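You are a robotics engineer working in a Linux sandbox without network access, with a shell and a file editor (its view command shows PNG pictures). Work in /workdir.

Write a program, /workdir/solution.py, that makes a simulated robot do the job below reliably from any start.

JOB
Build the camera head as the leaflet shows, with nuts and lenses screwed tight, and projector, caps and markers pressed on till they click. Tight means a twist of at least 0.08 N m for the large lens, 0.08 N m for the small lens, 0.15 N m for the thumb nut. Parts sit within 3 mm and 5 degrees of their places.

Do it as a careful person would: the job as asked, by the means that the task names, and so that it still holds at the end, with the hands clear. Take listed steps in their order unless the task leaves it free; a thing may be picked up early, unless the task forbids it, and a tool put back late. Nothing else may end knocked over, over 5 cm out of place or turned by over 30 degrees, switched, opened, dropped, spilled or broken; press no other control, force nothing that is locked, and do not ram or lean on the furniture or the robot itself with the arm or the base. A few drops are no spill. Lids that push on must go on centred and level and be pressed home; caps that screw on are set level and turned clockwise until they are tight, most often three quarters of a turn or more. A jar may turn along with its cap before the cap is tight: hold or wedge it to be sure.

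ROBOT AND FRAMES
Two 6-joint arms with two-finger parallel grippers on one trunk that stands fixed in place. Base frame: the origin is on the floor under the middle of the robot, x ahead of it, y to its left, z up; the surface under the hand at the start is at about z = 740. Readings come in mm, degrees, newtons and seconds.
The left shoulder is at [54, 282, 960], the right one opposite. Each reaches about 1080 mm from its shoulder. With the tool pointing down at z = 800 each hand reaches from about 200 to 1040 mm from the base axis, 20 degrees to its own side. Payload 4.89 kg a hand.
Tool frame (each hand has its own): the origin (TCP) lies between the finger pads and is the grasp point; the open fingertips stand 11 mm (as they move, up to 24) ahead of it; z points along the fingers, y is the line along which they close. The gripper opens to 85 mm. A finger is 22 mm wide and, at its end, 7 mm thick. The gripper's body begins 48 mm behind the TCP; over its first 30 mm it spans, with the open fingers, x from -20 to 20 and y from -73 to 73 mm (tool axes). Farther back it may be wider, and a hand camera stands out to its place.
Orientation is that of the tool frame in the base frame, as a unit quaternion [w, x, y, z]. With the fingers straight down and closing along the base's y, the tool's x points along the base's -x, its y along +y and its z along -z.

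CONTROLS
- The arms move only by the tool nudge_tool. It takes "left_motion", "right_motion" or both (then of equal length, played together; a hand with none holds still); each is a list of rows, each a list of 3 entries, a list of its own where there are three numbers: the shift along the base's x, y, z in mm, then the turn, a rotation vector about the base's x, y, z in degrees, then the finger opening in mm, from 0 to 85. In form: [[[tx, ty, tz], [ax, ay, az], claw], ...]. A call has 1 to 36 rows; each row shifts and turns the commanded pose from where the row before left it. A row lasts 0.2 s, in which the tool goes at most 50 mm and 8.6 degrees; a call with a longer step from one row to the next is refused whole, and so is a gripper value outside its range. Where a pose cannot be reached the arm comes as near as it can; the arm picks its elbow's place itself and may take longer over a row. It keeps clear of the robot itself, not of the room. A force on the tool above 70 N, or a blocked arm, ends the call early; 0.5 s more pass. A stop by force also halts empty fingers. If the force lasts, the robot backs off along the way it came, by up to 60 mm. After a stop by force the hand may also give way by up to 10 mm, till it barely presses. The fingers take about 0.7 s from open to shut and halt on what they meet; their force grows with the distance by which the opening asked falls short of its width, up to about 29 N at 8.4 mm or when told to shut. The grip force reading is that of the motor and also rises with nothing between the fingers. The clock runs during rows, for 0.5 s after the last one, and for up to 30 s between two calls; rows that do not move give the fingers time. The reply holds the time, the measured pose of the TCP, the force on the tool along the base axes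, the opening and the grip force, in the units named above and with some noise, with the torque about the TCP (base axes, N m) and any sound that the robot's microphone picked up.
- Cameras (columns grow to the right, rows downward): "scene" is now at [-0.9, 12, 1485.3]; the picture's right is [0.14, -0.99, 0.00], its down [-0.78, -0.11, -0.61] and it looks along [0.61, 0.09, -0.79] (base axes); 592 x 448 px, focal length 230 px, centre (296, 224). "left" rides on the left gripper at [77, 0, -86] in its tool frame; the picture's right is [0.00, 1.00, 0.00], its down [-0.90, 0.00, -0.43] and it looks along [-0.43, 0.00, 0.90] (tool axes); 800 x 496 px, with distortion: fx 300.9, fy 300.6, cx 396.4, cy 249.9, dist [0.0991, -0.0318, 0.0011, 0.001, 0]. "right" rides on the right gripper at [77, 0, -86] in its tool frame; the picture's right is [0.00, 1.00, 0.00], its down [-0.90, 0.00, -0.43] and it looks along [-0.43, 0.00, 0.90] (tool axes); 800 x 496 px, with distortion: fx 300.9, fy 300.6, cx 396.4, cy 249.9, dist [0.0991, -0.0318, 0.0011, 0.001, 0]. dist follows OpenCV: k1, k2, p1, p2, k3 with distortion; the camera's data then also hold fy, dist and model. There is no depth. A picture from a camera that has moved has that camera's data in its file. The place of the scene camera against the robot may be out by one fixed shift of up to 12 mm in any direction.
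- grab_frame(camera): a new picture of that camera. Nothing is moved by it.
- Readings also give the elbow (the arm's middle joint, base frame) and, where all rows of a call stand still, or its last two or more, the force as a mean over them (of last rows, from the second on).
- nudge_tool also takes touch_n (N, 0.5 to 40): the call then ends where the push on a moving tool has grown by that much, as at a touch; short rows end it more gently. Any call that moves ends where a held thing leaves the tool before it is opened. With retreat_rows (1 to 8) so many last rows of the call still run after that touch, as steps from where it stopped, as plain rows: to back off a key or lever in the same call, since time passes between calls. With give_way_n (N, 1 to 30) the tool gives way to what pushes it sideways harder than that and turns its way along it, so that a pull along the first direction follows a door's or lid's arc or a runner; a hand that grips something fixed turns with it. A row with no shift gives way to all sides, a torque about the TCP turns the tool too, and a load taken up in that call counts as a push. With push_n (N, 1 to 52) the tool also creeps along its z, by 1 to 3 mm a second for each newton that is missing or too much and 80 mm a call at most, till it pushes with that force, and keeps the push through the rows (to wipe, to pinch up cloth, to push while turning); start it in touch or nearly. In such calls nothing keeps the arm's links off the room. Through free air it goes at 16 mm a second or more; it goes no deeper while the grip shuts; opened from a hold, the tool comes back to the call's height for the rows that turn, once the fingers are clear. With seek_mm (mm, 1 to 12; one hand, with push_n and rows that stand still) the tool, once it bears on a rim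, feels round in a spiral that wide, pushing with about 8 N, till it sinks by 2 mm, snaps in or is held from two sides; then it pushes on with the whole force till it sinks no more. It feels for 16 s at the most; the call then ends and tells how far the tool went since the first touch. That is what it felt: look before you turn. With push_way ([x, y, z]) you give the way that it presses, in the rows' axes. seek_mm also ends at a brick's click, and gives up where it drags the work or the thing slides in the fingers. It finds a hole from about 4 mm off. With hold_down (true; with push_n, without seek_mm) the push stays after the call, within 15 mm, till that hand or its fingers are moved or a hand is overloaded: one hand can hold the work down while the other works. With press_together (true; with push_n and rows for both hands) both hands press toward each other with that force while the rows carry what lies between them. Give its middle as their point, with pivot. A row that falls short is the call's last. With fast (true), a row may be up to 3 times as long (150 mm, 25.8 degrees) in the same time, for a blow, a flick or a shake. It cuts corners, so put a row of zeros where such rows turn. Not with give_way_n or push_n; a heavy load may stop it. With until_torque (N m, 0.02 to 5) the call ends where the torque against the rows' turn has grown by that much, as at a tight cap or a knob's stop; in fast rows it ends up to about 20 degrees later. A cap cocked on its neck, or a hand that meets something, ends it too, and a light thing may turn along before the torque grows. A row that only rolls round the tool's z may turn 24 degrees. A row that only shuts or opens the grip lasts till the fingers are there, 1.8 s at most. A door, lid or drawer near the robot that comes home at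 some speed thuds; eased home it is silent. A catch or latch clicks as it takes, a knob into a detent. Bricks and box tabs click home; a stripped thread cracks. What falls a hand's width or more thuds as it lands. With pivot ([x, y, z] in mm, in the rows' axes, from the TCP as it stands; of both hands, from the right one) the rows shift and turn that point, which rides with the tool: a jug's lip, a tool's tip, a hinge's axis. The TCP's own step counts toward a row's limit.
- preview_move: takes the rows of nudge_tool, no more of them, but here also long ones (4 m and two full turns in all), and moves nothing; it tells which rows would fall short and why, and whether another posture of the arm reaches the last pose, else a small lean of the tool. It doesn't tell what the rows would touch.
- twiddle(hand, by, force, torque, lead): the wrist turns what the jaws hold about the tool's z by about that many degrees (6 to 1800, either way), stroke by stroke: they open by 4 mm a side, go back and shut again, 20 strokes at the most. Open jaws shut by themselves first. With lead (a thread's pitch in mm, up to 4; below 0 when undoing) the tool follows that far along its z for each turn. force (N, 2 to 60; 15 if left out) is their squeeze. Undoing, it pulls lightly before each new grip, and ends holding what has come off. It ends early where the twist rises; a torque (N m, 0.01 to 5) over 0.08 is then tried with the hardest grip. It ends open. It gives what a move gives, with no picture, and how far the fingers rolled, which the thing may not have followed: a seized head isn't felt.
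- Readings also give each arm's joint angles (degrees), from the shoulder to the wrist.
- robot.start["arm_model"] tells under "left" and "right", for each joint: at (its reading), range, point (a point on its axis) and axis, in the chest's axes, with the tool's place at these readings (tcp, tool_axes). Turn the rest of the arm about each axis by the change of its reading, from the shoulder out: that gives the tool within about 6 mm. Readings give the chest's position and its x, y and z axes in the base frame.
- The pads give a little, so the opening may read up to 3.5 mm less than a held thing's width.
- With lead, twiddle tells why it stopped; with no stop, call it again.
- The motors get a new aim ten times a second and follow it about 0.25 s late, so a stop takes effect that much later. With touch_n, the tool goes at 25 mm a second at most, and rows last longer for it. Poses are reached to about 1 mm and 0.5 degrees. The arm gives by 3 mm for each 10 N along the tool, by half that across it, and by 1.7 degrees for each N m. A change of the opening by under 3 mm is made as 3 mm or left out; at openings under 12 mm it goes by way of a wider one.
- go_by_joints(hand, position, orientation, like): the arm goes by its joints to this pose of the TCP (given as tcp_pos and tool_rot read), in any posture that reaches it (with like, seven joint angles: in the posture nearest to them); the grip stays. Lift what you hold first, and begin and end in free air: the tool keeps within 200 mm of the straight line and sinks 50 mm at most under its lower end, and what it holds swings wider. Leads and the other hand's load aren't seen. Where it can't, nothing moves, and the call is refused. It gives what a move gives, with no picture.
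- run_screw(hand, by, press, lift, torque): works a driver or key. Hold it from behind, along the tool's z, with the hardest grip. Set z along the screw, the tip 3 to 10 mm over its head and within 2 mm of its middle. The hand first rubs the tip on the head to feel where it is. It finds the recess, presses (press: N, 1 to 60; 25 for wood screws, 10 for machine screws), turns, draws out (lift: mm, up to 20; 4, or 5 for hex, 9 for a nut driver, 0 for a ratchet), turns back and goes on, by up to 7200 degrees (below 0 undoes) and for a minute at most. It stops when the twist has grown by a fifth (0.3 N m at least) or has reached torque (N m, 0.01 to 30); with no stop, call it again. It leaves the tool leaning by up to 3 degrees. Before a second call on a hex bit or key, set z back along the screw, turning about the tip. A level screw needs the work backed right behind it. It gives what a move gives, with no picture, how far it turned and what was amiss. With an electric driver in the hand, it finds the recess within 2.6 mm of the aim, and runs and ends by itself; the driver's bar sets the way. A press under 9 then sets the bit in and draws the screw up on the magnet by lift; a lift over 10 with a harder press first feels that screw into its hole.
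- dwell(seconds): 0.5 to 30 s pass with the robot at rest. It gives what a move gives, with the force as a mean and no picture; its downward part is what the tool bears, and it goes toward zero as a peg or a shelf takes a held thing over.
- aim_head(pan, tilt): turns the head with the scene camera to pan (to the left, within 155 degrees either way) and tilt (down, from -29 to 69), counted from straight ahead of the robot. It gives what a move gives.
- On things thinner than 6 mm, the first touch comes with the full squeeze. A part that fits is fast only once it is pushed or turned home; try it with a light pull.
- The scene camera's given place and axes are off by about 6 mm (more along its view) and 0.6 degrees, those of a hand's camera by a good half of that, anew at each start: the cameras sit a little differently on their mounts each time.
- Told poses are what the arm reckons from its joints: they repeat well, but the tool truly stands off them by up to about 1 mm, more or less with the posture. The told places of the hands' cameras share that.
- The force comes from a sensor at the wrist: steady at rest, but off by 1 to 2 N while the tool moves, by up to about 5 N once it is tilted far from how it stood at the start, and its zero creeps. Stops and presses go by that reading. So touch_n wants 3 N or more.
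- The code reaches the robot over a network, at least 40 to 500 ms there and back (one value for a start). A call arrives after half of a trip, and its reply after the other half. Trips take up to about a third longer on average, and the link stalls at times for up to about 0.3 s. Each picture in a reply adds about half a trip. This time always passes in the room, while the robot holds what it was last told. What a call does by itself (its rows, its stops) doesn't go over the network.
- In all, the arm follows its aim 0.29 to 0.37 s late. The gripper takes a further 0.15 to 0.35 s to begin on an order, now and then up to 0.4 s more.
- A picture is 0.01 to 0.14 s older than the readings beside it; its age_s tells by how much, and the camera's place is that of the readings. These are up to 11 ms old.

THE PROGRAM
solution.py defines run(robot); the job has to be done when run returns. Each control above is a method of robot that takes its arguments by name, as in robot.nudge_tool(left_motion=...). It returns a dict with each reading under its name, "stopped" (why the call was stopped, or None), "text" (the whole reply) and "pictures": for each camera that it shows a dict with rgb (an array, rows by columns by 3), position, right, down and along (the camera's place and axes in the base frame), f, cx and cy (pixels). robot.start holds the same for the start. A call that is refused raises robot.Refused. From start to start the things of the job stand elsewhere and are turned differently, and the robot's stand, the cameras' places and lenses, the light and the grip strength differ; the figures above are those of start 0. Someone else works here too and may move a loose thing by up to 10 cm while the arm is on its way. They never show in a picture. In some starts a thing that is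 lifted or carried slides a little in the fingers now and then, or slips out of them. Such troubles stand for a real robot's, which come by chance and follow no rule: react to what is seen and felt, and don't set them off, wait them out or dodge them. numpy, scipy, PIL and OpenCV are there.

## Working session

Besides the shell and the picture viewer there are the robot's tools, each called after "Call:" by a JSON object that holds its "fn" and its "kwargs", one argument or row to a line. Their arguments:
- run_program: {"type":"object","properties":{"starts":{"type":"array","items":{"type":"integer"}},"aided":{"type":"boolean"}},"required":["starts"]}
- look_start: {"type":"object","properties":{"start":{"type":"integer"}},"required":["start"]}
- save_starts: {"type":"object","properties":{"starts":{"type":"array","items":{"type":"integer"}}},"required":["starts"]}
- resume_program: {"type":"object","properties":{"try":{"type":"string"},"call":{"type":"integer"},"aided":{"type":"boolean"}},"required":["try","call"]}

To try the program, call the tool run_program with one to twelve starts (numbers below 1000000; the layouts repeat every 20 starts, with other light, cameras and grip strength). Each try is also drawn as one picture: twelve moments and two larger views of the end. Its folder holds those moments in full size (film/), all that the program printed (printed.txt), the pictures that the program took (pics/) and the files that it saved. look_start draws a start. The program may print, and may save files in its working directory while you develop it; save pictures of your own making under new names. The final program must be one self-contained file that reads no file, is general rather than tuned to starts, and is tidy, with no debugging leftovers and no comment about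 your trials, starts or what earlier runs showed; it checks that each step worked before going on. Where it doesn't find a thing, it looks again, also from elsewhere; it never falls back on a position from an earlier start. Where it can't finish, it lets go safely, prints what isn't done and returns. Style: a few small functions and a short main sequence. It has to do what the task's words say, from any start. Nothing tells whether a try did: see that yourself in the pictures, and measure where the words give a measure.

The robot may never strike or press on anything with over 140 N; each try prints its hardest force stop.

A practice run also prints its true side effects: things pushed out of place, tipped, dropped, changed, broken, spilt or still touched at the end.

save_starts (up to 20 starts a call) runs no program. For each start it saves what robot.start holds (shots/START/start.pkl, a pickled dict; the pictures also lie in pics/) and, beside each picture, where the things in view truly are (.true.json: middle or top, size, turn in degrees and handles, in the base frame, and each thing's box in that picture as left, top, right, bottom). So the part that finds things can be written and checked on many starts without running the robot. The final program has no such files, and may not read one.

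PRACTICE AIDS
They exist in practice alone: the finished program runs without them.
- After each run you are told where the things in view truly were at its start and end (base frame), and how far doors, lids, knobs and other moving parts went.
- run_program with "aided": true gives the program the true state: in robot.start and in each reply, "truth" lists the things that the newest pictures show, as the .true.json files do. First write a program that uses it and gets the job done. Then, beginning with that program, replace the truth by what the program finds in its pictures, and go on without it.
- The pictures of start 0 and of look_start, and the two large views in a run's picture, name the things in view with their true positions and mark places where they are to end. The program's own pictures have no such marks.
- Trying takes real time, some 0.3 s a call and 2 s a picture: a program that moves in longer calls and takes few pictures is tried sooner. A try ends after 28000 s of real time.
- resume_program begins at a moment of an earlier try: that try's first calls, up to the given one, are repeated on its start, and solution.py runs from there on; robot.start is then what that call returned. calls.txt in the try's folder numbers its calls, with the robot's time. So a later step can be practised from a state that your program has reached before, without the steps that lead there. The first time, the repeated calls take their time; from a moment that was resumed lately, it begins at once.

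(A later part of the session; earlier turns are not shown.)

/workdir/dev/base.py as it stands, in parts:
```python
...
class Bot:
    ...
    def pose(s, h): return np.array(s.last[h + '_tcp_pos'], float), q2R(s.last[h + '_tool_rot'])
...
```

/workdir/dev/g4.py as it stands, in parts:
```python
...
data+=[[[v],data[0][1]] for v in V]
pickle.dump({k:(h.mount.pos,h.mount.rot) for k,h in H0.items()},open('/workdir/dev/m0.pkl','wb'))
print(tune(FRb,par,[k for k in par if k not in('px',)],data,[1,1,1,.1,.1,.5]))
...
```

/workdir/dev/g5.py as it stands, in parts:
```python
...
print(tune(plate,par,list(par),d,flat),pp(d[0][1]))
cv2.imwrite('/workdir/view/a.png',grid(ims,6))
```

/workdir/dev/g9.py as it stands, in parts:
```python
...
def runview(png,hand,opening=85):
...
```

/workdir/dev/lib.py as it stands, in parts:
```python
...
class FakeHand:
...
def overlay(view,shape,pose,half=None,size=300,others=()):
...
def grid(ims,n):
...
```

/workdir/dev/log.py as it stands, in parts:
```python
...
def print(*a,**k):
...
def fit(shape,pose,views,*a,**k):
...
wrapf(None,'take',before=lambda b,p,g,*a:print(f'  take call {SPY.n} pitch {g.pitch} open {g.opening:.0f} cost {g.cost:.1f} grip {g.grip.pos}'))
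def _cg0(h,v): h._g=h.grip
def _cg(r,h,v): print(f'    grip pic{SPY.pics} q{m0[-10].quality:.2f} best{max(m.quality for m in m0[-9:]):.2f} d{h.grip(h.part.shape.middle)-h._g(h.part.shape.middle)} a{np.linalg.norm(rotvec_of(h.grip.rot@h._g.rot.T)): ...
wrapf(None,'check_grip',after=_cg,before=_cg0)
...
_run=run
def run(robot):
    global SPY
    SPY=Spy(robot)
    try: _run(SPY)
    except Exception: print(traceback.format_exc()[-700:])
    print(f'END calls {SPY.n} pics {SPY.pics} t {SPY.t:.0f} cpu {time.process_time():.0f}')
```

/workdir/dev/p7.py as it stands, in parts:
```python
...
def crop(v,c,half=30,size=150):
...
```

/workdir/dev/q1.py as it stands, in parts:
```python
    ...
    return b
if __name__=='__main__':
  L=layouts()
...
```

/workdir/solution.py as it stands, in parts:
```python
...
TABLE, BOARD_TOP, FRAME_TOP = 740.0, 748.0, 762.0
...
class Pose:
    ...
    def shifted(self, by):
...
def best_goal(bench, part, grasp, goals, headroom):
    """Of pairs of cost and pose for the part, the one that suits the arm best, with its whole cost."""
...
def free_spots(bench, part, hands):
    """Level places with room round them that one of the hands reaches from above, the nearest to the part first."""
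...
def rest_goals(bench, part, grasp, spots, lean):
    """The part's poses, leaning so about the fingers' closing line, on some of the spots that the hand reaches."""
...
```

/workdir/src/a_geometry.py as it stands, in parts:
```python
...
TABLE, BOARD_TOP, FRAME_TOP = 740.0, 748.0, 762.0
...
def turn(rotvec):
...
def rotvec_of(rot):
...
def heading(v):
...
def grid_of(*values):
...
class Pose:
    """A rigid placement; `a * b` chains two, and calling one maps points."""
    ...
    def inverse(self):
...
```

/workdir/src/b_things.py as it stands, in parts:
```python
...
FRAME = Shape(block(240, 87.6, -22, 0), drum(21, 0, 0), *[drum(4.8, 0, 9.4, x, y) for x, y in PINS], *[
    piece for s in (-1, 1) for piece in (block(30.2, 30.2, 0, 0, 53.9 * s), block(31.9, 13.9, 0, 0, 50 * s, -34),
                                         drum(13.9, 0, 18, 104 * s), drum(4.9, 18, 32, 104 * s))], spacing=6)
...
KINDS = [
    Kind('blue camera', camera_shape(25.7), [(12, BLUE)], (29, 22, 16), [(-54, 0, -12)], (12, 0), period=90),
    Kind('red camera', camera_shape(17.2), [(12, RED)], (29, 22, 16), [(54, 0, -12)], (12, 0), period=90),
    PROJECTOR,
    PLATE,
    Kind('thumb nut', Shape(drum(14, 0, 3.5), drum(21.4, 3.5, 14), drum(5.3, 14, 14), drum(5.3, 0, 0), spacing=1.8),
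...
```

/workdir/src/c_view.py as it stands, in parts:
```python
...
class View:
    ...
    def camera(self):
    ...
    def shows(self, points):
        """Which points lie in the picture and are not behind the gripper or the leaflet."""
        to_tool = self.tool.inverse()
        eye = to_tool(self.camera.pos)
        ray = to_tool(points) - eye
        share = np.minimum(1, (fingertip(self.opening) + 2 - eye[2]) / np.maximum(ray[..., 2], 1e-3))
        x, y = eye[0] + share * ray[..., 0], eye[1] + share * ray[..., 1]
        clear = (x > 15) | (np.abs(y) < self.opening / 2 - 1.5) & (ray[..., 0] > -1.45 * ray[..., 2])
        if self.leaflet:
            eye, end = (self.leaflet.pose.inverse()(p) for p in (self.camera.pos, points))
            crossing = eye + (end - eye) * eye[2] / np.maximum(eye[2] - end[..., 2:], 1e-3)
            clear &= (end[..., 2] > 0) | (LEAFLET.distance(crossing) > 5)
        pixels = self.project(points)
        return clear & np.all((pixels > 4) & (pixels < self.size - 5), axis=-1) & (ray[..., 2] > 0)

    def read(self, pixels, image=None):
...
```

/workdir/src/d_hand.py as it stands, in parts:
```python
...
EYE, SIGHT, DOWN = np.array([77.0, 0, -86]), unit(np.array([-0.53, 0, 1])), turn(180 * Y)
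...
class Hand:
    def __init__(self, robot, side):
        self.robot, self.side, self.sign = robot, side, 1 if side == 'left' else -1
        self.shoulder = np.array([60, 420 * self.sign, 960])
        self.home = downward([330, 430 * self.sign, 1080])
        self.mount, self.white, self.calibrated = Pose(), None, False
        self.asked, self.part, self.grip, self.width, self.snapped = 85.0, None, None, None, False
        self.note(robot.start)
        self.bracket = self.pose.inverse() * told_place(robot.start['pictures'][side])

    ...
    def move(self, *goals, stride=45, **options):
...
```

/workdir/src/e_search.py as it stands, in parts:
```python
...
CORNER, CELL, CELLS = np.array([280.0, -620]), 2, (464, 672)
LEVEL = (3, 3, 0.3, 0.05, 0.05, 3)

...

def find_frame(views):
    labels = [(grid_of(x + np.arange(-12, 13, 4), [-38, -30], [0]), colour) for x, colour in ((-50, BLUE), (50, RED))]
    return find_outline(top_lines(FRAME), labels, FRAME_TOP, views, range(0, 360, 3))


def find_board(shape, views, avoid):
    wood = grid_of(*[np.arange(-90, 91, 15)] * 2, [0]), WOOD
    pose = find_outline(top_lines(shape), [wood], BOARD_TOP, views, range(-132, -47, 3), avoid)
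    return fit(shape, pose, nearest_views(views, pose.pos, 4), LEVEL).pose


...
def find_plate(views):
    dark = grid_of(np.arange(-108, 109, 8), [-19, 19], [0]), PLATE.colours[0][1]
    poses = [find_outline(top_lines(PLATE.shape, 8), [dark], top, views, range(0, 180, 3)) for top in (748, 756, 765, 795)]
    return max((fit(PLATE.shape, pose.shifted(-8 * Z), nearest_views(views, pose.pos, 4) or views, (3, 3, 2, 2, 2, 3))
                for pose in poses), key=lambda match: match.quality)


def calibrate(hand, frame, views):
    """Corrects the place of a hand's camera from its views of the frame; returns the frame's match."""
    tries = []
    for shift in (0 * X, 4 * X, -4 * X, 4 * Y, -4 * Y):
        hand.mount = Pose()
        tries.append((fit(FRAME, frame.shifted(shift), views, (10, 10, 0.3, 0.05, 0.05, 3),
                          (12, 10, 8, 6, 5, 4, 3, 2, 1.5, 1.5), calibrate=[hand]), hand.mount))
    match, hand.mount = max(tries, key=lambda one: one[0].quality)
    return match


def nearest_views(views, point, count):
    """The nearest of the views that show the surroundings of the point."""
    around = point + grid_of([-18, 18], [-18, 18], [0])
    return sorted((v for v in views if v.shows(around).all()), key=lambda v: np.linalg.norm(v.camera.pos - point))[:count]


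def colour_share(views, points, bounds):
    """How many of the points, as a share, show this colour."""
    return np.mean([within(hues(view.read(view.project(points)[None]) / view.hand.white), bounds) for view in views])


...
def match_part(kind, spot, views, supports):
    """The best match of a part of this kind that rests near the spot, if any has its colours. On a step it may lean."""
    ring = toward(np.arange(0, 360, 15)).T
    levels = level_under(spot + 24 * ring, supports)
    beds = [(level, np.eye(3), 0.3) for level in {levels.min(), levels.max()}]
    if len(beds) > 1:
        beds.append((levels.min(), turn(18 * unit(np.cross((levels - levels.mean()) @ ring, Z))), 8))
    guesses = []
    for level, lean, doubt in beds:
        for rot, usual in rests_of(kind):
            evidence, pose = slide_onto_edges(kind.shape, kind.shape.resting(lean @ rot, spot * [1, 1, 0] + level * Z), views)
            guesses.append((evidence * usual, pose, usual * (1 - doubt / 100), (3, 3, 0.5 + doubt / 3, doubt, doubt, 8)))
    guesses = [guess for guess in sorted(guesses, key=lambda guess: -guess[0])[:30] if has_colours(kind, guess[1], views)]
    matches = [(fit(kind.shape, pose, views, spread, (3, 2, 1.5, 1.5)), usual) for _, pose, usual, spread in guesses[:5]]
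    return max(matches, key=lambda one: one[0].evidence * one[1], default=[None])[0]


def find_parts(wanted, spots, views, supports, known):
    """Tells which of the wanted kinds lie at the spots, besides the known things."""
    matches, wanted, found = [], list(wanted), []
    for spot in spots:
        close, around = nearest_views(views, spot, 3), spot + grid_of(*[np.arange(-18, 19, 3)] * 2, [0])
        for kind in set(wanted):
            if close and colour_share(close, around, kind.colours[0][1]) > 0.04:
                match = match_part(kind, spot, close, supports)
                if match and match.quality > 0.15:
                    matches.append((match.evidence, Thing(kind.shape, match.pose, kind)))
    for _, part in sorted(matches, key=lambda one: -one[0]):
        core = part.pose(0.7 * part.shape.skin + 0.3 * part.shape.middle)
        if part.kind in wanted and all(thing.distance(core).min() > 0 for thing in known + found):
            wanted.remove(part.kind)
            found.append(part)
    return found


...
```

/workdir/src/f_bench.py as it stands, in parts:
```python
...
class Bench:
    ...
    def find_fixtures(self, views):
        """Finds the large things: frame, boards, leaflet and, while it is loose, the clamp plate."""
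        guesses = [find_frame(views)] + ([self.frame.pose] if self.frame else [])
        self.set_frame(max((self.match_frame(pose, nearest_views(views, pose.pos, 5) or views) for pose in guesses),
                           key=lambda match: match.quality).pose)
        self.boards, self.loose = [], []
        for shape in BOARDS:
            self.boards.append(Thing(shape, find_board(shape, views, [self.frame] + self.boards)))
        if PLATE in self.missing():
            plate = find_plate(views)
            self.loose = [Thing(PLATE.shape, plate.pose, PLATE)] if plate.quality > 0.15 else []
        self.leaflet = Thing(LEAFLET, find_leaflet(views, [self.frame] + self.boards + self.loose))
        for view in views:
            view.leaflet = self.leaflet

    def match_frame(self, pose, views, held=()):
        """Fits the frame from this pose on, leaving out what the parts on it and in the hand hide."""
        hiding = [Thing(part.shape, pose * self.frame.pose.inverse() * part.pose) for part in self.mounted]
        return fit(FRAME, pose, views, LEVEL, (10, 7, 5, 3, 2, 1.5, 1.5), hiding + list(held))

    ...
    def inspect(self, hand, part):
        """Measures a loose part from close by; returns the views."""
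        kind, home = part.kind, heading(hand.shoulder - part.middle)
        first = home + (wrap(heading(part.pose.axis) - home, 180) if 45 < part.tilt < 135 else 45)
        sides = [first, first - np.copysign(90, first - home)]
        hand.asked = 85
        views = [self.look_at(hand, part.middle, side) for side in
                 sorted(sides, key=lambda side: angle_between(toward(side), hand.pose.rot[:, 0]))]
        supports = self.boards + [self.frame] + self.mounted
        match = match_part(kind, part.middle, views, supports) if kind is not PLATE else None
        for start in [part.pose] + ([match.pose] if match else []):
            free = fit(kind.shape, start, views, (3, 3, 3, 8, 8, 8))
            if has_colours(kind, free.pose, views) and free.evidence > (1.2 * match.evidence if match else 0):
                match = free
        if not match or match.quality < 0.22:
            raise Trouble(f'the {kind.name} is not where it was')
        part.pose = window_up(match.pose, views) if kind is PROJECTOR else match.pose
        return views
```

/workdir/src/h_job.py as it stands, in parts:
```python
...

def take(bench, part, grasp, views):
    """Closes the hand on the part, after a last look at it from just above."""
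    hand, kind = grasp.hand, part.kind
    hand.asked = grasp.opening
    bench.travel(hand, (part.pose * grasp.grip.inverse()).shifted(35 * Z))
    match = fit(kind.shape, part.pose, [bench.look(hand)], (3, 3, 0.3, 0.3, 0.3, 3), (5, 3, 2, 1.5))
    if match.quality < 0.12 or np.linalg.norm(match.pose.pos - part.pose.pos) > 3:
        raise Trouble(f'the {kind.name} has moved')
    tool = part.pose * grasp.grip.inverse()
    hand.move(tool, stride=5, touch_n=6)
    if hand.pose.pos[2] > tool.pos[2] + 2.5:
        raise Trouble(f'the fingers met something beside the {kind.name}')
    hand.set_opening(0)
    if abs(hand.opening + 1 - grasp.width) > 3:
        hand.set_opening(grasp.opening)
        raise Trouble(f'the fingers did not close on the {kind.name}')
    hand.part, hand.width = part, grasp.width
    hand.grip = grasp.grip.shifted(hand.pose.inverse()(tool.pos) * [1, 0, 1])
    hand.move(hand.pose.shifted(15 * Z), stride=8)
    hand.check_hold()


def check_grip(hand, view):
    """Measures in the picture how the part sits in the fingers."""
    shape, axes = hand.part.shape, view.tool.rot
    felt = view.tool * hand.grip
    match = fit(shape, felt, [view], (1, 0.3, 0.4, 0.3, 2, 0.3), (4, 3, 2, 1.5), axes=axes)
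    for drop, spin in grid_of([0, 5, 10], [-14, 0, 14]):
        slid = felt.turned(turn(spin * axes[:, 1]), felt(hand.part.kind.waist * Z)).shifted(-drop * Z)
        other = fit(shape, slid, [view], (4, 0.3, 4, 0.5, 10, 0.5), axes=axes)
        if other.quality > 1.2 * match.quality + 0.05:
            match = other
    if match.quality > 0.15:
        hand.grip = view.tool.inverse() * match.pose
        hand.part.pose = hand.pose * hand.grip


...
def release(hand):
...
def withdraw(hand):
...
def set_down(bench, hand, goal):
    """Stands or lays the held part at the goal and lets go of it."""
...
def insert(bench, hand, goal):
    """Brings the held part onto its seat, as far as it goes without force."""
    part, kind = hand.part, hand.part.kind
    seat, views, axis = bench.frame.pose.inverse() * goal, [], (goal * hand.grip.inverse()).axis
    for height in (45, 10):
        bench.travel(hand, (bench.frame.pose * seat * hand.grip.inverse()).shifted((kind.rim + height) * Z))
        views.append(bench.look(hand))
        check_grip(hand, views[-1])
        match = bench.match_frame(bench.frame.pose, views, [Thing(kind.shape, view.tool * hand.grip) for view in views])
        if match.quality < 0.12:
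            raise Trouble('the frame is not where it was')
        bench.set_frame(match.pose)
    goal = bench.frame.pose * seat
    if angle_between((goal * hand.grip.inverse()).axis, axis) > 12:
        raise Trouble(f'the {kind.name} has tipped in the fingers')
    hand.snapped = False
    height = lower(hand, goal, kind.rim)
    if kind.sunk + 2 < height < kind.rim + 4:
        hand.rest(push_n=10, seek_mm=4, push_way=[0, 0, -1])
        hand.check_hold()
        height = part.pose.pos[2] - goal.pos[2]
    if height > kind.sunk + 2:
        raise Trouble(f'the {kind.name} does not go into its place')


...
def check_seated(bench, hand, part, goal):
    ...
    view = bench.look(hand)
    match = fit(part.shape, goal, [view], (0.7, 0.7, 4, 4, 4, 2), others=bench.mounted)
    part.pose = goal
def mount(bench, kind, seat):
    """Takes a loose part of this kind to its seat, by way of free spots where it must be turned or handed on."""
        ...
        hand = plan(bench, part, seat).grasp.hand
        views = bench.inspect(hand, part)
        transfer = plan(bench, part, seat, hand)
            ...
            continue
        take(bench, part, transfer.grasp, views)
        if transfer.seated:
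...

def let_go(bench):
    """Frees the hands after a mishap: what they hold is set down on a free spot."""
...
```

```bash
cd /workdir && cut -c1-330 runs/017_start0/log.txt | head -56; cut -c1-330 runs/017_start15/log.txt | head -50
```

```text
    match_frame pic14 q0.51 e219 d[-2.3 -0.3 -0.1] a0.5 TRUE d[5.3 2.3 0.1] tilt 0
  calib left q0.66 [623.8  74.9 761.5] tilt 0.0 mount [2.8 1.9 2.6] [-0.4 -0.1 -0.1]
  calib right q0.64 [624.9  74.2 762. ] tilt 0.0 mount [ 3.1 -1.  -3.6] [ 0.2 -0.   0.3]
    match_frame pic22 q0.63 e258 d[-1.1  1.8 -0.4] a0.6 TRUE d[0.1 0.2 0.4] tilt 0
    match_frame pic22 q0.61 e270 d[-1.   0.5 -0.3] a0.0 TRUE d[0.1 0.2 0.4] tilt 0
  survey call 47 t 84 frame [623.9  74.8 761.6] tilt 0.0 missing []
     clamp plate [ 658. -230.  760.] 1 | large lens [783. 379. 760.] 0 | blue camera [535. 290. 768.] 0 | red camera [726.  38. 760.] 0 | small lens [459. 109. 756.] 0 | large lens cap [644. 489. 745.] 0 | small lens cap [763. 180. 745.] 0 | thumb nut [362.  52. 747.] 0 | thumb nut [ 801. -113.  746.] 0 | tracking marker [524.  
== blue camera [-54.   0. -12.] call 47 t 84 cpu 108
    match q0.57 e78
    inspect pic24 q0.57 e77 d[-0.  -0.3 -0.1] a0.7 
    inspect pic24 q0.57 e77 d[ 0.  -0.1 -0.1] a0.7 
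  inspected left [534.7 289.9 768.4] tilt 0 TRUE d[-0.7  0.1 -0.4] tilt 0
  take call 52 pitch 0 open 45 cost 0.0 grip [ 0.   0.  39.3]
    take pic25 q0.41 e50 d[ 0.3  0.1 -0. ] a0.3 TRUE d[-1.  -0.  -0.4] tilt 0
    grip pic26 q0.38 best0.43 d[-0.3  0.3 -0. ] a0.3 w29.2 TRUE d[-0.9  0.1 -0. ] tilt 0
    match_frame pic26 q0.69 e255 d[ 0.3  0.3 -0.1] a0.1 TRUE d[-0.2 -0.1  0.6] tilt 0
    grip pic27 q0.42 best0.49 d[-0.2  0.2  0. ] a0.4 w29.2 TRUE d[-1.1 -0.6  0.7] tilt 0
    match_frame pic27 q0.65 e185 d[ 0.  -0.1 -0.1] a0.0 TRUE d[-0.2  0.   0.7] tilt 0
      [63] nudge {'touch_n': 3.5} z 788.9 F [0.8, 0.4, 1.3] Tz -0.01 w 29.2 stopped in row 27 (left hand): touch
    lowered to 0.4 off [ 0.2 -0.6] at [623.7 129.  749.4]
    check_seated pic28 q0.34 e39 d[-0.1 -0.2 -0.7] a1.2 TRUE d[-0.7 -0.8  0.8] tilt 0
== red camera [ 54.   0. -12.] call 66 t 153 cpu 110
    match q0.59 e88
    inspect pic30 q0.59 e88 d[ 0.9 -0.1  0.8] a1.7 
    inspect pic30 q0.59 e89 d[ 0. -0.  0.] a0.4 
  inspected right [726.8  38.  760.6] tilt 0 TRUE d[-1.8  1.  -0.6] tilt 0
  take call 71 pitch 0 open 45 cost 0.0 grip [ 0.  -0.  39.3]
    take pic31 q0.56 e71 d[-0.   0.  -0.1] a0.9 TRUE d[-1.7  0.9 -0.5] tilt 0
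    grip pic32 q0.40 best0.52 d[ 0.1 -0.3  0.1] a1.3 w29.2 TRUE d[-0.4  0.3 -0.3] tilt 0
    match_frame pic32 q0.55 e178 d[ 0.7 -0.8  0.2] a0.0 TRUE d[-0.9  0.8  0.4] tilt 0
    grip pic33 q0.52 best0.61 d[-0.7 -0.1  0.1] a1.4 w29.2 TRUE d[-1.5  1.  -0.3] tilt 1
    match_frame pic33 q0.67 e186 d[-0.1  0.1  0.6] a0.1 TRUE d[-0.8  0.7 -0.2] tilt 0
      [82] nudge {'touch_n': 3.5} z 789.2 F [-0.2, -0.2, 0.8] Tz 0.01 w 29.2 stopped in row 27 (right hand): touch
    lowered to 0.0 off [0.4 0.3] at [625.3  20.3 750.1]
    check_seated pic34 q0.48 e58 d[ 0.1  0.1 -0.8] a0.6 TRUE d[-1.4  0.5  0.2] tilt 0
== dot projector [  0.   0. -12.] call 85 t 189 cpu 112
    match q0.24 e13
    inspect pic36 q0.21 e10 d[ 0.4 -1.4 -1.9] a5.6 
    inspect pic36 q0.22 e11 d[-0.1  0.1  0.1] a1.7 
  inspected left [706.9 356.3 751.9] tilt 86 TRUE d[-0.9  0.7  6.1] tilt 90
the dot projector is out of reach; looking again
    match_frame pic50 q0.64 e230 d[-1.1  1.8 -0.2] a0.6 TRUE d[0.1 0.2 0.2] tilt 0
    match_frame pic50 q0.64 e230 d[-0.9  0.5 -0.3] a0.1 TRUE d[0.1 0.2 0.1] tilt 0
  survey call 121 t 238 frame [623.9  74.8 761.9] tilt 0.1 missing ['dot projector']
     clamp plate [ 658. -230.  760.] 0 | large lens [783. 378. 760.] 0 | small lens [459. 108. 756.] 0 | large lens cap [644. 489. 745.] 0 | small lens cap [762. 181. 745.] 0 | thumb nut [363.  52. 747.] 0 | thumb nut [ 802. -114.  747.] 0 | tracking marker [740. -18. 748.] 85 | tracking marker [916.   2. 748.] 85 | tracking mar
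== dot projector [  0.   0. -12.] call 121 t 238 cpu 210
no dot projector was found; looking again
    match_frame pic64 q0.61 e199 d[-1.1  1.9 -0. ] a0.6 TRUE d[0.1 0.1 0. ] tilt 0
    match_frame pic64 q0.61 e188 d[-0.   0.1 -0. ] a0.0 TRUE d[0.1 0.1 0.1] tilt 0
).pose
           ~~~^^^^^^^^^^^^^^^^^^^^^^^^^^^^^^^^^^^^^^^^^^^^^^^^^^^^^^^
  File "solution.py", line 1315, in fit
    m=_fit(shape,pose,views,*a,**k); who=sys._getframe(1).f_code.co_name
  File "solution.py", line 376, in fit
    rows, misses, weights = np.vstack(rows), np.concatenate(misses), np.concatenate(weights)
                            ~~~~~~~~~^^^^^^
    match_frame pic14 q0.40 e162 d[-0.7 -0.1 -0.6] a0.7 TRUE d[-4.3  2.1  0.6] tilt 0
  calib left q0.69 [673.5  31.9 761.3] tilt 0.0 mount [ 2.8 -1.9 -4.8] [ 0.1  0.  -0.1]
  calib right q0.74 [673.4  31.2 762.1] tilt 0.0 mount [-0.2  2.  -9.4] [-0.1  0.1  0. ]
    match_frame pic22 q0.69 e321 d[ 0.4 -1.4 -0.2] a0.4 TRUE d[-1.4 -0.6  0.2] tilt 0
    match_frame pic22 q0.69 e320 d[ 0.   0.3 -0.3] a0.0 TRUE d[-1.4 -0.5  0.2] tilt 0
  survey call 47 t 82 frame [673.4  31.6 761.8] tilt 0.0 missing []
     clamp plate [ 743. -245.  760.] 0 | large lens [796. 372. 768.] 0 | red camera [481. 206. 760.] 0 | blue camera [873. 341. 754.] 90 | small lens [776. -64. 756.] 0 | small lens cap [575. 115. 745.] 0 | thumb nut [763. 104. 747.] 0 | large lens cap [659. 378. 753.] 0 | thumb nut [ 666. -435.  747.] 0 | dot projector [577.  1
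== blue camera [-54.   0. -12.] call 47 t 82 cpu 102
    match q0.61 e58
    inspect pic24 q0.60 e57 d[ 0.2  0.1 -0.1] a0.7 
    inspect pic24 q0.60 e57 d[-0.  -0.1 -0.1] a0.6 
  inspected left [872.9 341.3 754.1] tilt 90 TRUE d[-1.9 -1.3 -0.1] tilt 90
  take call 52 pitch -90 open 45 cost 0.0 grip [22.  -0.  12.3]
    take pic25 q0.60 e53 d[ 0.1 -0.  -0.1] a0.2 TRUE d[-2.  -1.3 -0.1] tilt 90
    grip pic26 q0.08 best0.18 d[-0.4  0.5  0.6] a0.4 w29.2 TRUE d[ 0.7 -1.4  1. ] tilt 90
      [62] nudge {'touch_n': 3.5} z 766.1 F [0.1, 0.2, 1.0] Tz 0.01 w 29.2 stopped in row 9 (left hand): touch
    lowered to -0.9 off [-0.   0.2] at [885.2 307.2 754.5]
    match q0.61 e78
    inspect pic28 q0.59 e78 d[ 2.3 -0.1 -0. ] a0.9 
    inspect pic28 q0.59 e79 d[-0.   0.  -0.2] a0.6 
  inspected left [877.3 325.1 753.8] tilt 90 TRUE d[-1.3 -1.1  0.2] tilt 90
  take call 68 pitch 45 open 45 cost 1.7 grip [-13.4   0.   30. ]
    take pic29 q0.49 e62 d[ 0.1 -0.9 -0.1] a0.1 TRUE d[-1.4 -0.2  0.3] tilt 90
    grip pic30 q0.29 best0.55 d[-2.8  0.6  1.5] a0.8 w28.8 TRUE d[0.4 0.3 2.4] tilt 0
      [78] nudge {'touch_n': 3.5} z 771.8 F [0.4, -1.1, 0.9] Tz 0.07 w 28.8 stopped in row 12 (left hand): touch
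    lowered to -2.1 off [ 0.2 -0.6] at [875. 325. 740.]
    match q0.58 e90
    inspect pic32 q0.58 e90 d[1.6 1.4 2.3] a1.1 
    inspect pic32 q0.58 e90 d[0. 0. 0.] a0.3 
  inspected left [876.9 325.8 760.7] tilt 0 TRUE d[-1.9 -0.8 -0.7] tilt 0
  take call 84 pitch 0 open 45 cost 0.0 grip [-0.  -0.  39.3]
    take pic33 q0.49 e64 d[ 0.2  0.2 -0. ] a0.3 TRUE d[-2.1 -1.  -0.7] tilt 0
    grip pic34 q0.07 best0.23 d[ 2.3  0.2 -0.9] a4.5 w29.2 TRUE d[ 0.9  0.6 -1.6] tilt 0
    match_frame pic34 q0.69 e258 d[ 0.1  0.6 -0.1] a0.0 TRUE d[-1.6 -1.1  0.3] tilt 0
    grip pic35 q0.27 best0.35 d[ 0.1  0.2 -0. ] a0.3 w29.2 TRUE d[ 1.3 -0.3 -1.6] tilt 5
    match_frame pic35 q0.67 e199 d[-0.  -0.1 -0.2] a0.0 TRUE d[-1.6 -1.   0.5] tilt 0
      [95] nudge {'touch_n': 3.5} z 801.2 F [-0.5, -1.1, -0.3] Tz 0.04 w 29.2 stopped in row 6 (left hand): touch
    lowered to 13.3 off [ 0.6 -0.5] at [671.1  86.  749.5]
      [96] nudge {'push_n': 10, 'seek_mm': 4, 'push_way': [0, 0, -1]} z 790.7 F [0.4, 0.2, 1.8] Tz 0.02 w 28.8 the left tool went since the first touch: [-3.7, -2.4, -10.0] | stopped in row 2 (left hand): it sank and bears again, or is held from two sides; the commanded pose is now the measured one
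the blue camera does not go into its place; looking again
    match_frame pic49 q0.69 e319 d[ 0.9  0.9 -0.3] a0.3 TRUE d[-0.9  0.1  0.3] tilt 0
    match_frame pic49 q0.69 e319 d[ 0.3 -2.1  0. ] a0.1 TRUE d[-0.9  0.   0.5] tilt 0
  survey call 128 t 256 frame [673.9  30.  761.5] tilt 0.0 missing ['blue camera', 'dot projector']
     clamp plate [ 743. -245.  760.] 1 | large lens [796. 372. 768.] 0 | red camera [481. 206. 760.] 0 | small lens [776. -64. 756.] 0 | thumb nut [763. 106. 747.] 0 | large lens cap [659. 378. 753.] 0 | thumb nut [ 666. -435.  747.] 0 | tracking marker [542. -87. 748.] 85 | tracking marker [ 833. -237.  748.] 85 | small lens ca
== blue camera [-54.   0. -12.] call 128 t 256 cpu 200
no blue camera was found; looking again
    match_frame pic63 q0.52 e140 d[ 0.7 -2.1 -0. ] a0.3 TRUE d[-0.7 -0.9  0. ] tilt 0
    match_frame pic63 q0.54 e146 d[-0.2  0.6 -0. ] a0.0 TRUE d[-0.7 -0.5  0.5] tilt 0
).pose
           ~~~^^^^^^^^^^^^^^^^^^^^^^^^^^^^^^^^^^^^^^^^^^^^^^^^^^^^^^^
```

```bash
cd /workdir && ls runs/017_start15/pics | sed -n '1,8p' && cat > dev/v1.py <<'E'
import sys,glob,cv2,numpy as np
sys.path.insert(0,'/workdir/dev')
def pic(run,n):
    fs=sorted(glob.glob(f'/workdir/runs/{run}/pics/*t.png')); fs=[f for f in fs if not f.split('/')[-1].startswith('000')]
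    return fs[n-1]
if __name__=='__main__':
    ims=[]; crop=None
    for a in sys.argv[1:]:
        if a.startswith('crop='): crop=[int(x) for x in a[5:].split(',')]; continue
        run,ns=a.split(':')
        for n in ns.split(','):
            im=cv2.imread(pic(run,int(n)))
            if crop: im=cv2.resize(im[crop[1]:crop[3],crop[0]:crop[2]],None,fx=crop[4],fy=crop[4],interpolation=cv2.INTER_CUBIC)
            im=(255*(im/255)**0.75).astype(np.uint8); cv2.putText(im,n,(5,20),0,.7,(0,255,0),2); ims.append(im)
    n=max(1,1620//ims[0].shape[1]); n=min(n,len(ims))
    while len(ims)%n: ims.append(np.zeros_like(ims[0]))
    cv2.imwrite('/workdir/view/a.png',np.vstack([np.hstack(ims[i:i+n]) for i in range(0,len(ims),n)]))
E
python3 dev/v1.py crop=270,170,530,430,2 017_start15:26,30,34 017_start0:26,35,36
```

```text
000_left.json
000_left.png
000_right.json
000_right.png
000_scene.json
000_scene.png
003_right.json
003_right.png
```

View /workdir/view/a.png

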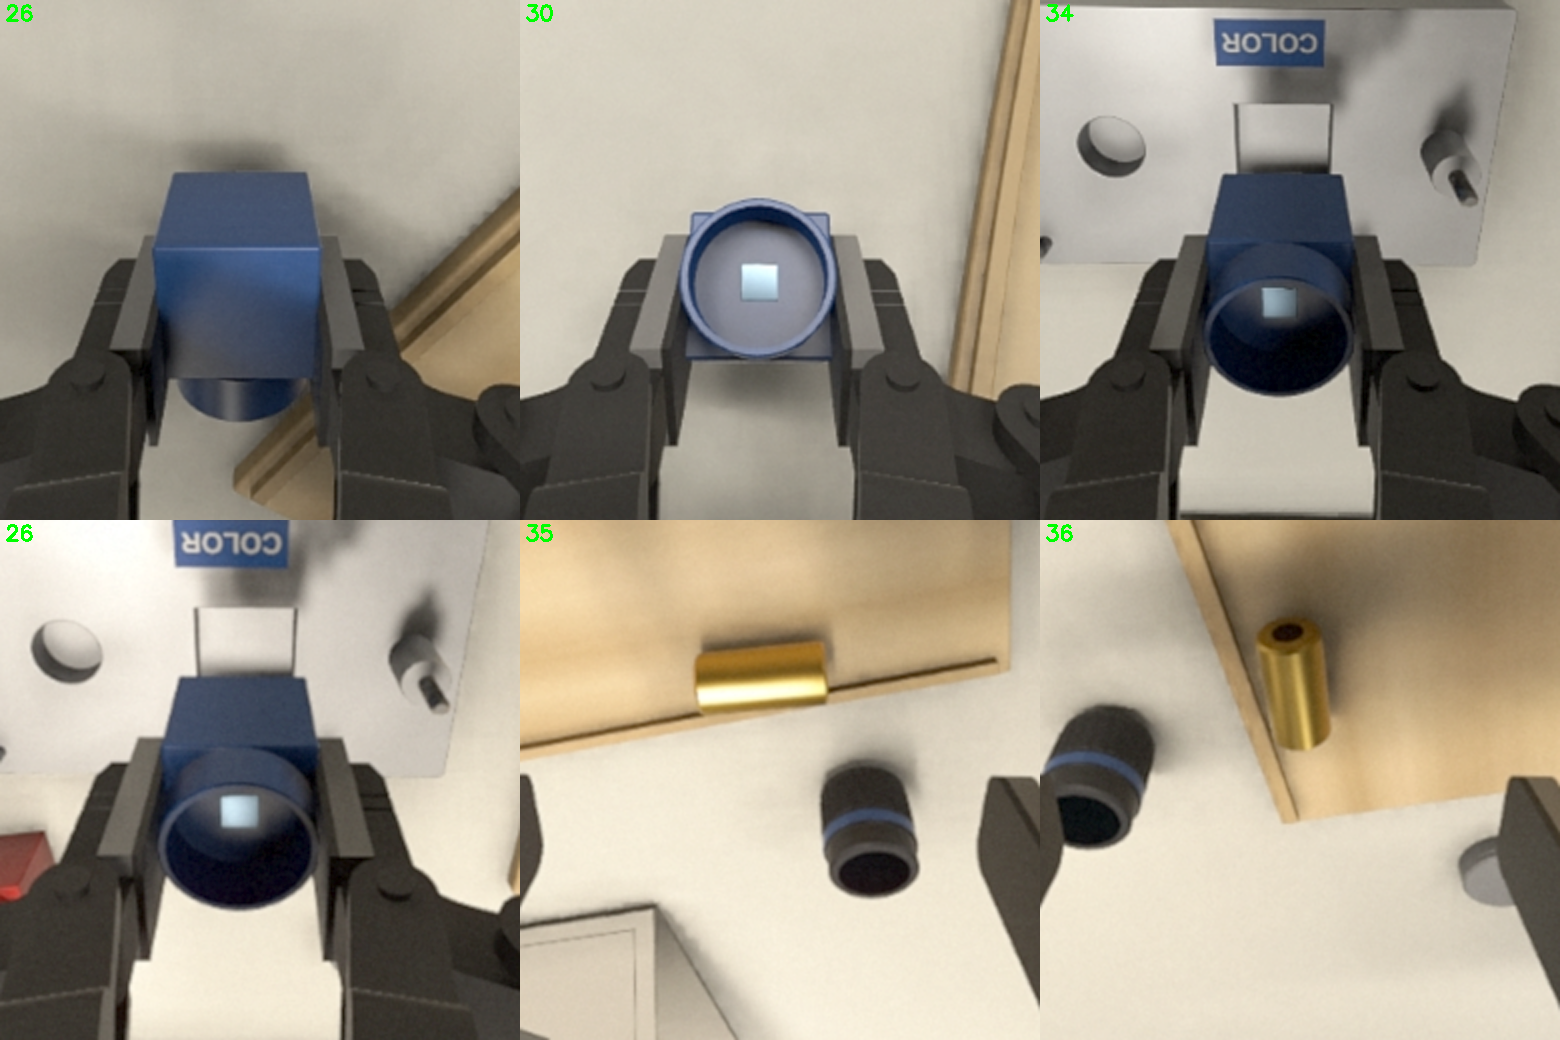

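```bash
cd /workdir && python3 - <<'E'
p='src/e_search.py'; s=open(p).read()
s=s.replace("for level in {levels.min(), levels.max()}]","for level in set(levels)]")
s=s.replace("LEVEL = (3, 3, 0.3, 0.05, 0.05, 3)","LEVEL = (4, 4, 0.5, 0.05, 0.05, 3)")
s=s.replace("(10, 10, 0.3, 0.05, 0.05, 3),","(10, 10, 0.01, 0.01, 0.01, 3),")
s=s.replace("return fit(shape, pose, nearest_views(views, pose.pos, 4), LEVEL).pose","return levelled(fit(shape, pose, nearest_views(views, pose.pos, 4), LEVEL).pose, BOARD_TOP)")
s=s.replace("def find_frame(","def levelled(pose, height):\n    return Pose(pose.pos * [1, 1, 0] + height * Z, turn(heading(pose.rot[:, 0]) * Z))\n\n\ndef find_frame(")
s=s.replace("nearest_views(views, pose.pos, 4) or views","nearest_views(views, pose.pos, 4)")
a=s.index("def nearest_views("); b=s.index("def colour_share(")
s=s[:a]+'''def nearest_views(views, point, count):
    """The nearest of the views that show the surroundings of the point, or failing that the nearest one."""
    around = point + grid_of([-18, 18], [-18, 18], [0])
    views = sorted(views, key=lambda view: np.linalg.norm(view.camera.pos - point))
    return [view for view in views if view.shows(around).all()][:count] or views[:1]


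'''+s[b:]
s=s.replace("if close and colour_share(close, around","if colour_share(close, around")
open(p,'w').write(s)
p='src/f_bench.py'; s=open(p).read()
s=s.replace('''        guesses = [find_frame(views)]''','''        for view in views:
            view.leaflet = None
        guesses = [find_frame(views)]''')
s=s.replace("nearest_views(views, pose.pos, 5) or views","nearest_views(views, pose.pos, 5)")
s=s.replace("return fit(FRAME, pose, views, LEVEL,","return fit(FRAME, levelled(pose, FRAME_TOP), views, LEVEL,")
open(p,'w').write(s)
p='src/c_view.py'; s=open(p).read()
s=s.replace("self.opening / 2 - 1.5)","self.opening / 2 + 1)")
open(p,'w').write(s)
p='dev/log.py'; s=open(p).read()
s=s.replace("def _cg0(h,v): h._g=h.grip","""def _cg0(h,v):
    h._g=h.grip; pickle.dump(dict(pic=SPY.pics,kind=h.part.kind.name,grip=(h.grip.pos,h.grip.rot),tool=(v.tool.pos,v.tool.rot),mount=(h.mount.pos,h.mount.rot),opening=h.opening,white=h.white,truth=SPY.truth),open(f'grip{SPY.pics:03}.pkl','wb'))""")
open(p,'w').write(s)
E
cat > dev/r1.py <<'E'
from lib import *
from g9 import runview
from v1 import pic
K={k.name:k for k in KINDS}
def mk(m): h=FakeHand('x'); h.mount=Pose(m[:3],turn(m[3:])); h.white=np.array([200,200,190.]); return h
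L15=[2.8,-1.9,-4.8,.1,0,-.1]; L0=[2.8,1.9,2.6,-.4,-.1,-.1]; R0=[3.1,-1,-3.6,.2,0,.3]
def g(pitch,pos,spin=0): return Pose(pos,(turn(spin*Z)@turn(pitch*Y)@DOWN).T)
ims=[]
for run,n,m,k,grip in (('017_start15',26,L15,'blue camera',g(-90,[22,0,12.3])),('017_start15',30,L15,'blue camera',g(45,[-13.4,0,30])),('017_start15',34,L15,'blue camera',g(0,[0,0,39.3])),('017_start0',26,L0,'blue camera',g(0,[0,0,39.3])),('017_start0',32,R0,'red camera',g(0,[0,0,39.3]))):
    v=runview(pic(run,n),mk(m),29.2); sh=K[k].shape; felt=v.tool*grip
    ims.append(overlay(v,sh,felt))
    for spread in ((2,1.5,1,.3,1,.3),(4,1.5,4,.5,10,.5)):
        mt=fit(sh,felt,[v],spread,(9,7,5,3,2,1.5),axes=v.tool.rot); gg=v.tool.inverse()*mt.pose
        print(run,n,round(mt.quality,2),(gg(sh.middle)-grip(sh.middle)).round(1),rotvec_of(gg.rot@grip.rot.T).round(1)); ims.append(overlay(v,sh,mt.pose))
cv2.imwrite('../view/a.png',grid(ims,6))
E
cd dev; python3 r1.py
```

```text
017_start15 26 0.52 [ 0.5 -0.1 -0. ] [-0.  -0.2 -0. ]
017_start15 26 0.52 [ 0.5 -0.1 -0. ] [-0.1 -0.3 -0.1]
017_start15 30 0.63 [-0.9 -0.1  0.7] [-0.   0.6  0. ]
017_start15 30 0.62 [-1.2 -0.1  1. ] [-0.   0.7  0. ]
017_start15 34 0.46 [0.9 0.1 0.9] [-0.   0.2  0. ]
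017_start15 34 0.47 [0.7 0.1 1.2] [-0.1  0.4  0. ]
017_start0 26 0.43 [-0.  -0.   0.6] [-0.   0.3  0. ]
017_start0 26 0.44 [-0.1 -0.   0.8] [-0.   0.5  0. ]
017_start0 32 0.49 [ 0.1 -0.1  1.4] [-0.   0.2  0. ]
017_start0 32 0.51 [-0.5 -0.1  2.2] [-0.2  0.4  0.1]
```

View /workdir/view/a.png

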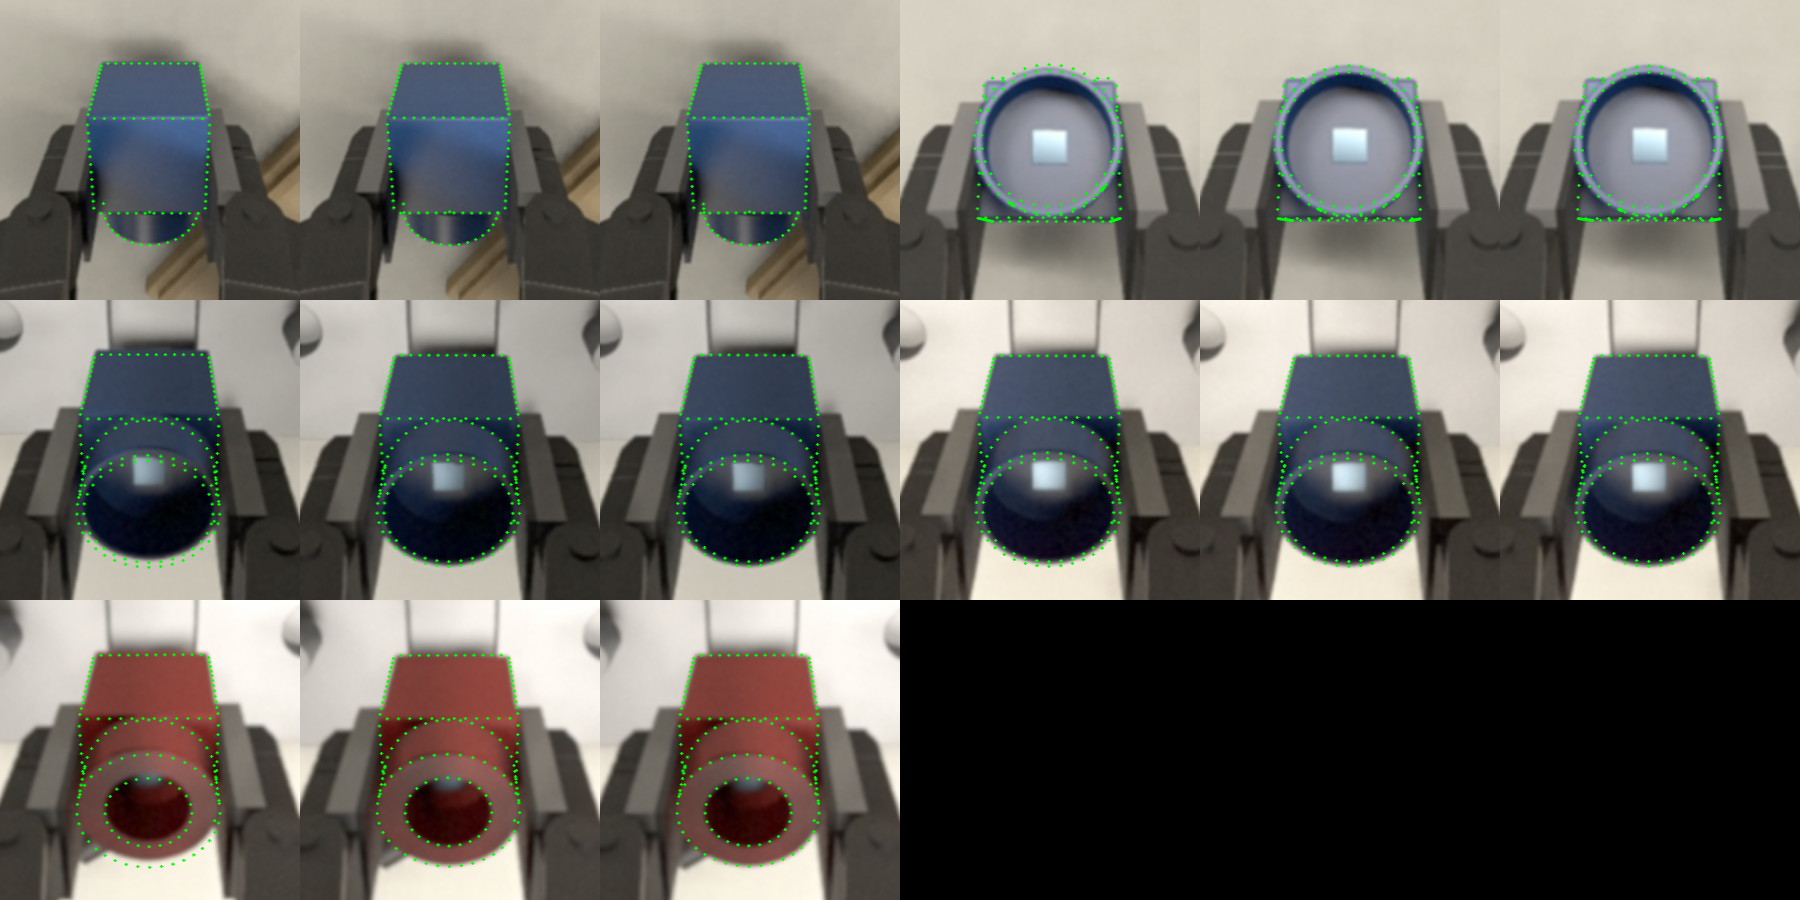

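```bash
cd /workdir && python3 - <<'E'
p='src/h_job.py'; s=open(p).read()
s=s.replace('''    match = fit(shape, felt, [view], (1, 0.3, 0.4, 0.3, 2, 0.3), (4, 3, 2, 1.5), axes=axes)
''','''    match = fit(shape, felt, [view], (2, 1, 0.3, 0.3, 1, 0.3), CLOSE, axes=axes)
''')
s=s.replace("(4, 0.3, 4, 0.5, 10, 0.5), axes=axes)","(4, 1, 4, 0.5, 10, 0.5), CLOSE, axes=axes)")
s=s.replace("(3, 3, 0.3, 0.3, 0.3, 3), (5, 3, 2, 1.5))","(3, 3, 0.3, 0.3, 0.3, 3), CLOSE)")
s=s.replace("(0.7, 0.7, 4, 4, 4, 2), others","(1, 1, 4, 4, 4, 2), CLOSE, others")
s=s.replace("def take(bench, part, grasp, views)","CLOSE = 9, 7, 5, 3, 2, 1.5\n\n\ndef take(bench, part, grasp)")
s=s.replace("take(bench, part, transfer.grasp, views)","take(bench, part, transfer.grasp)").replace("        views = bench.inspect(hand, part)","        bench.inspect(hand, part)")
s=s.replace("hand.part, hand.width = part, grasp.width","hand.part, hand.grasp, hand.width = part, grasp, grasp.width")
s=s.replace("    if kind.sunk + 2 < height < kind.rim + 4:","    if kind.sunk + 1.5 < height < kind.rim + 4:").replace("    if height > kind.sunk + 2:","    if height > kind.sunk + 3:")
a=s.index('def let_go('); b=s.index('def run(')
s=s[:a]+'''def put_away(bench, hand):
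    """Sets the held part down on a free spot; where none will do, it is lowered until it bears."""
    part, spots = hand.part, free_spots(bench, hand.part, [hand])
    for _ in range(3):
        grasp = hand.grasp._replace(grip=hand.grip)
        goals = [goal for lean in {0, -np.sign(grasp.pitch) * part.kind.lying} for goal in rest_goals(bench, part, grasp, spots, lean)]
        goal = best_goal(bench, part, grasp, goals, 70)[1]
        try:
            if goal and hand.part:
                return set_down(bench, hand, goal)
        except Trouble:
            spots = [spot for spot in spots if np.linalg.norm(spot - goal.pos) > 70]
    if hand.part:
        hand.move(hand.pose.shifted((TABLE - hand.pose.pos[2]) * Z), stride=4, touch_n=4)


def let_go(bench):
    """Frees the hands after a mishap."""
    for hand in bench.hands:
        if hand.part:
            hand.move(hand.pose.shifted(25 * Z), stride=3, touch_n=6)
            if not hand.stopped:
                put_away(bench, hand)
        if hand.part:
            release(hand)
        if hand.pose.pos[2] < 880:
            withdraw(hand)


'''+s[b:]
open(p,'w').write(s)
p='src/f_bench.py'; s=open(p).read()
s=s.replace('''        """Measures a loose part from close by; returns the views."""''','''        """Measures a loose part from close by."""''').replace("else match.pose\n        return views\n","else match.pose\n")
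open(p,'w').write(s)
p='src/d_hand.py'; s=open(p).read()
s=s.replace("self.asked, self.part, self.grip, self.width, self.snapped = 85.0, None, None, None, False","self.asked, self.snapped = 85.0, False\n        self.part = self.grasp = self.grip = self.width = None")
open(p,'w').write(s)
E
cat src/*.py dev/log.py > solution.py
```

```text
(no output)
```

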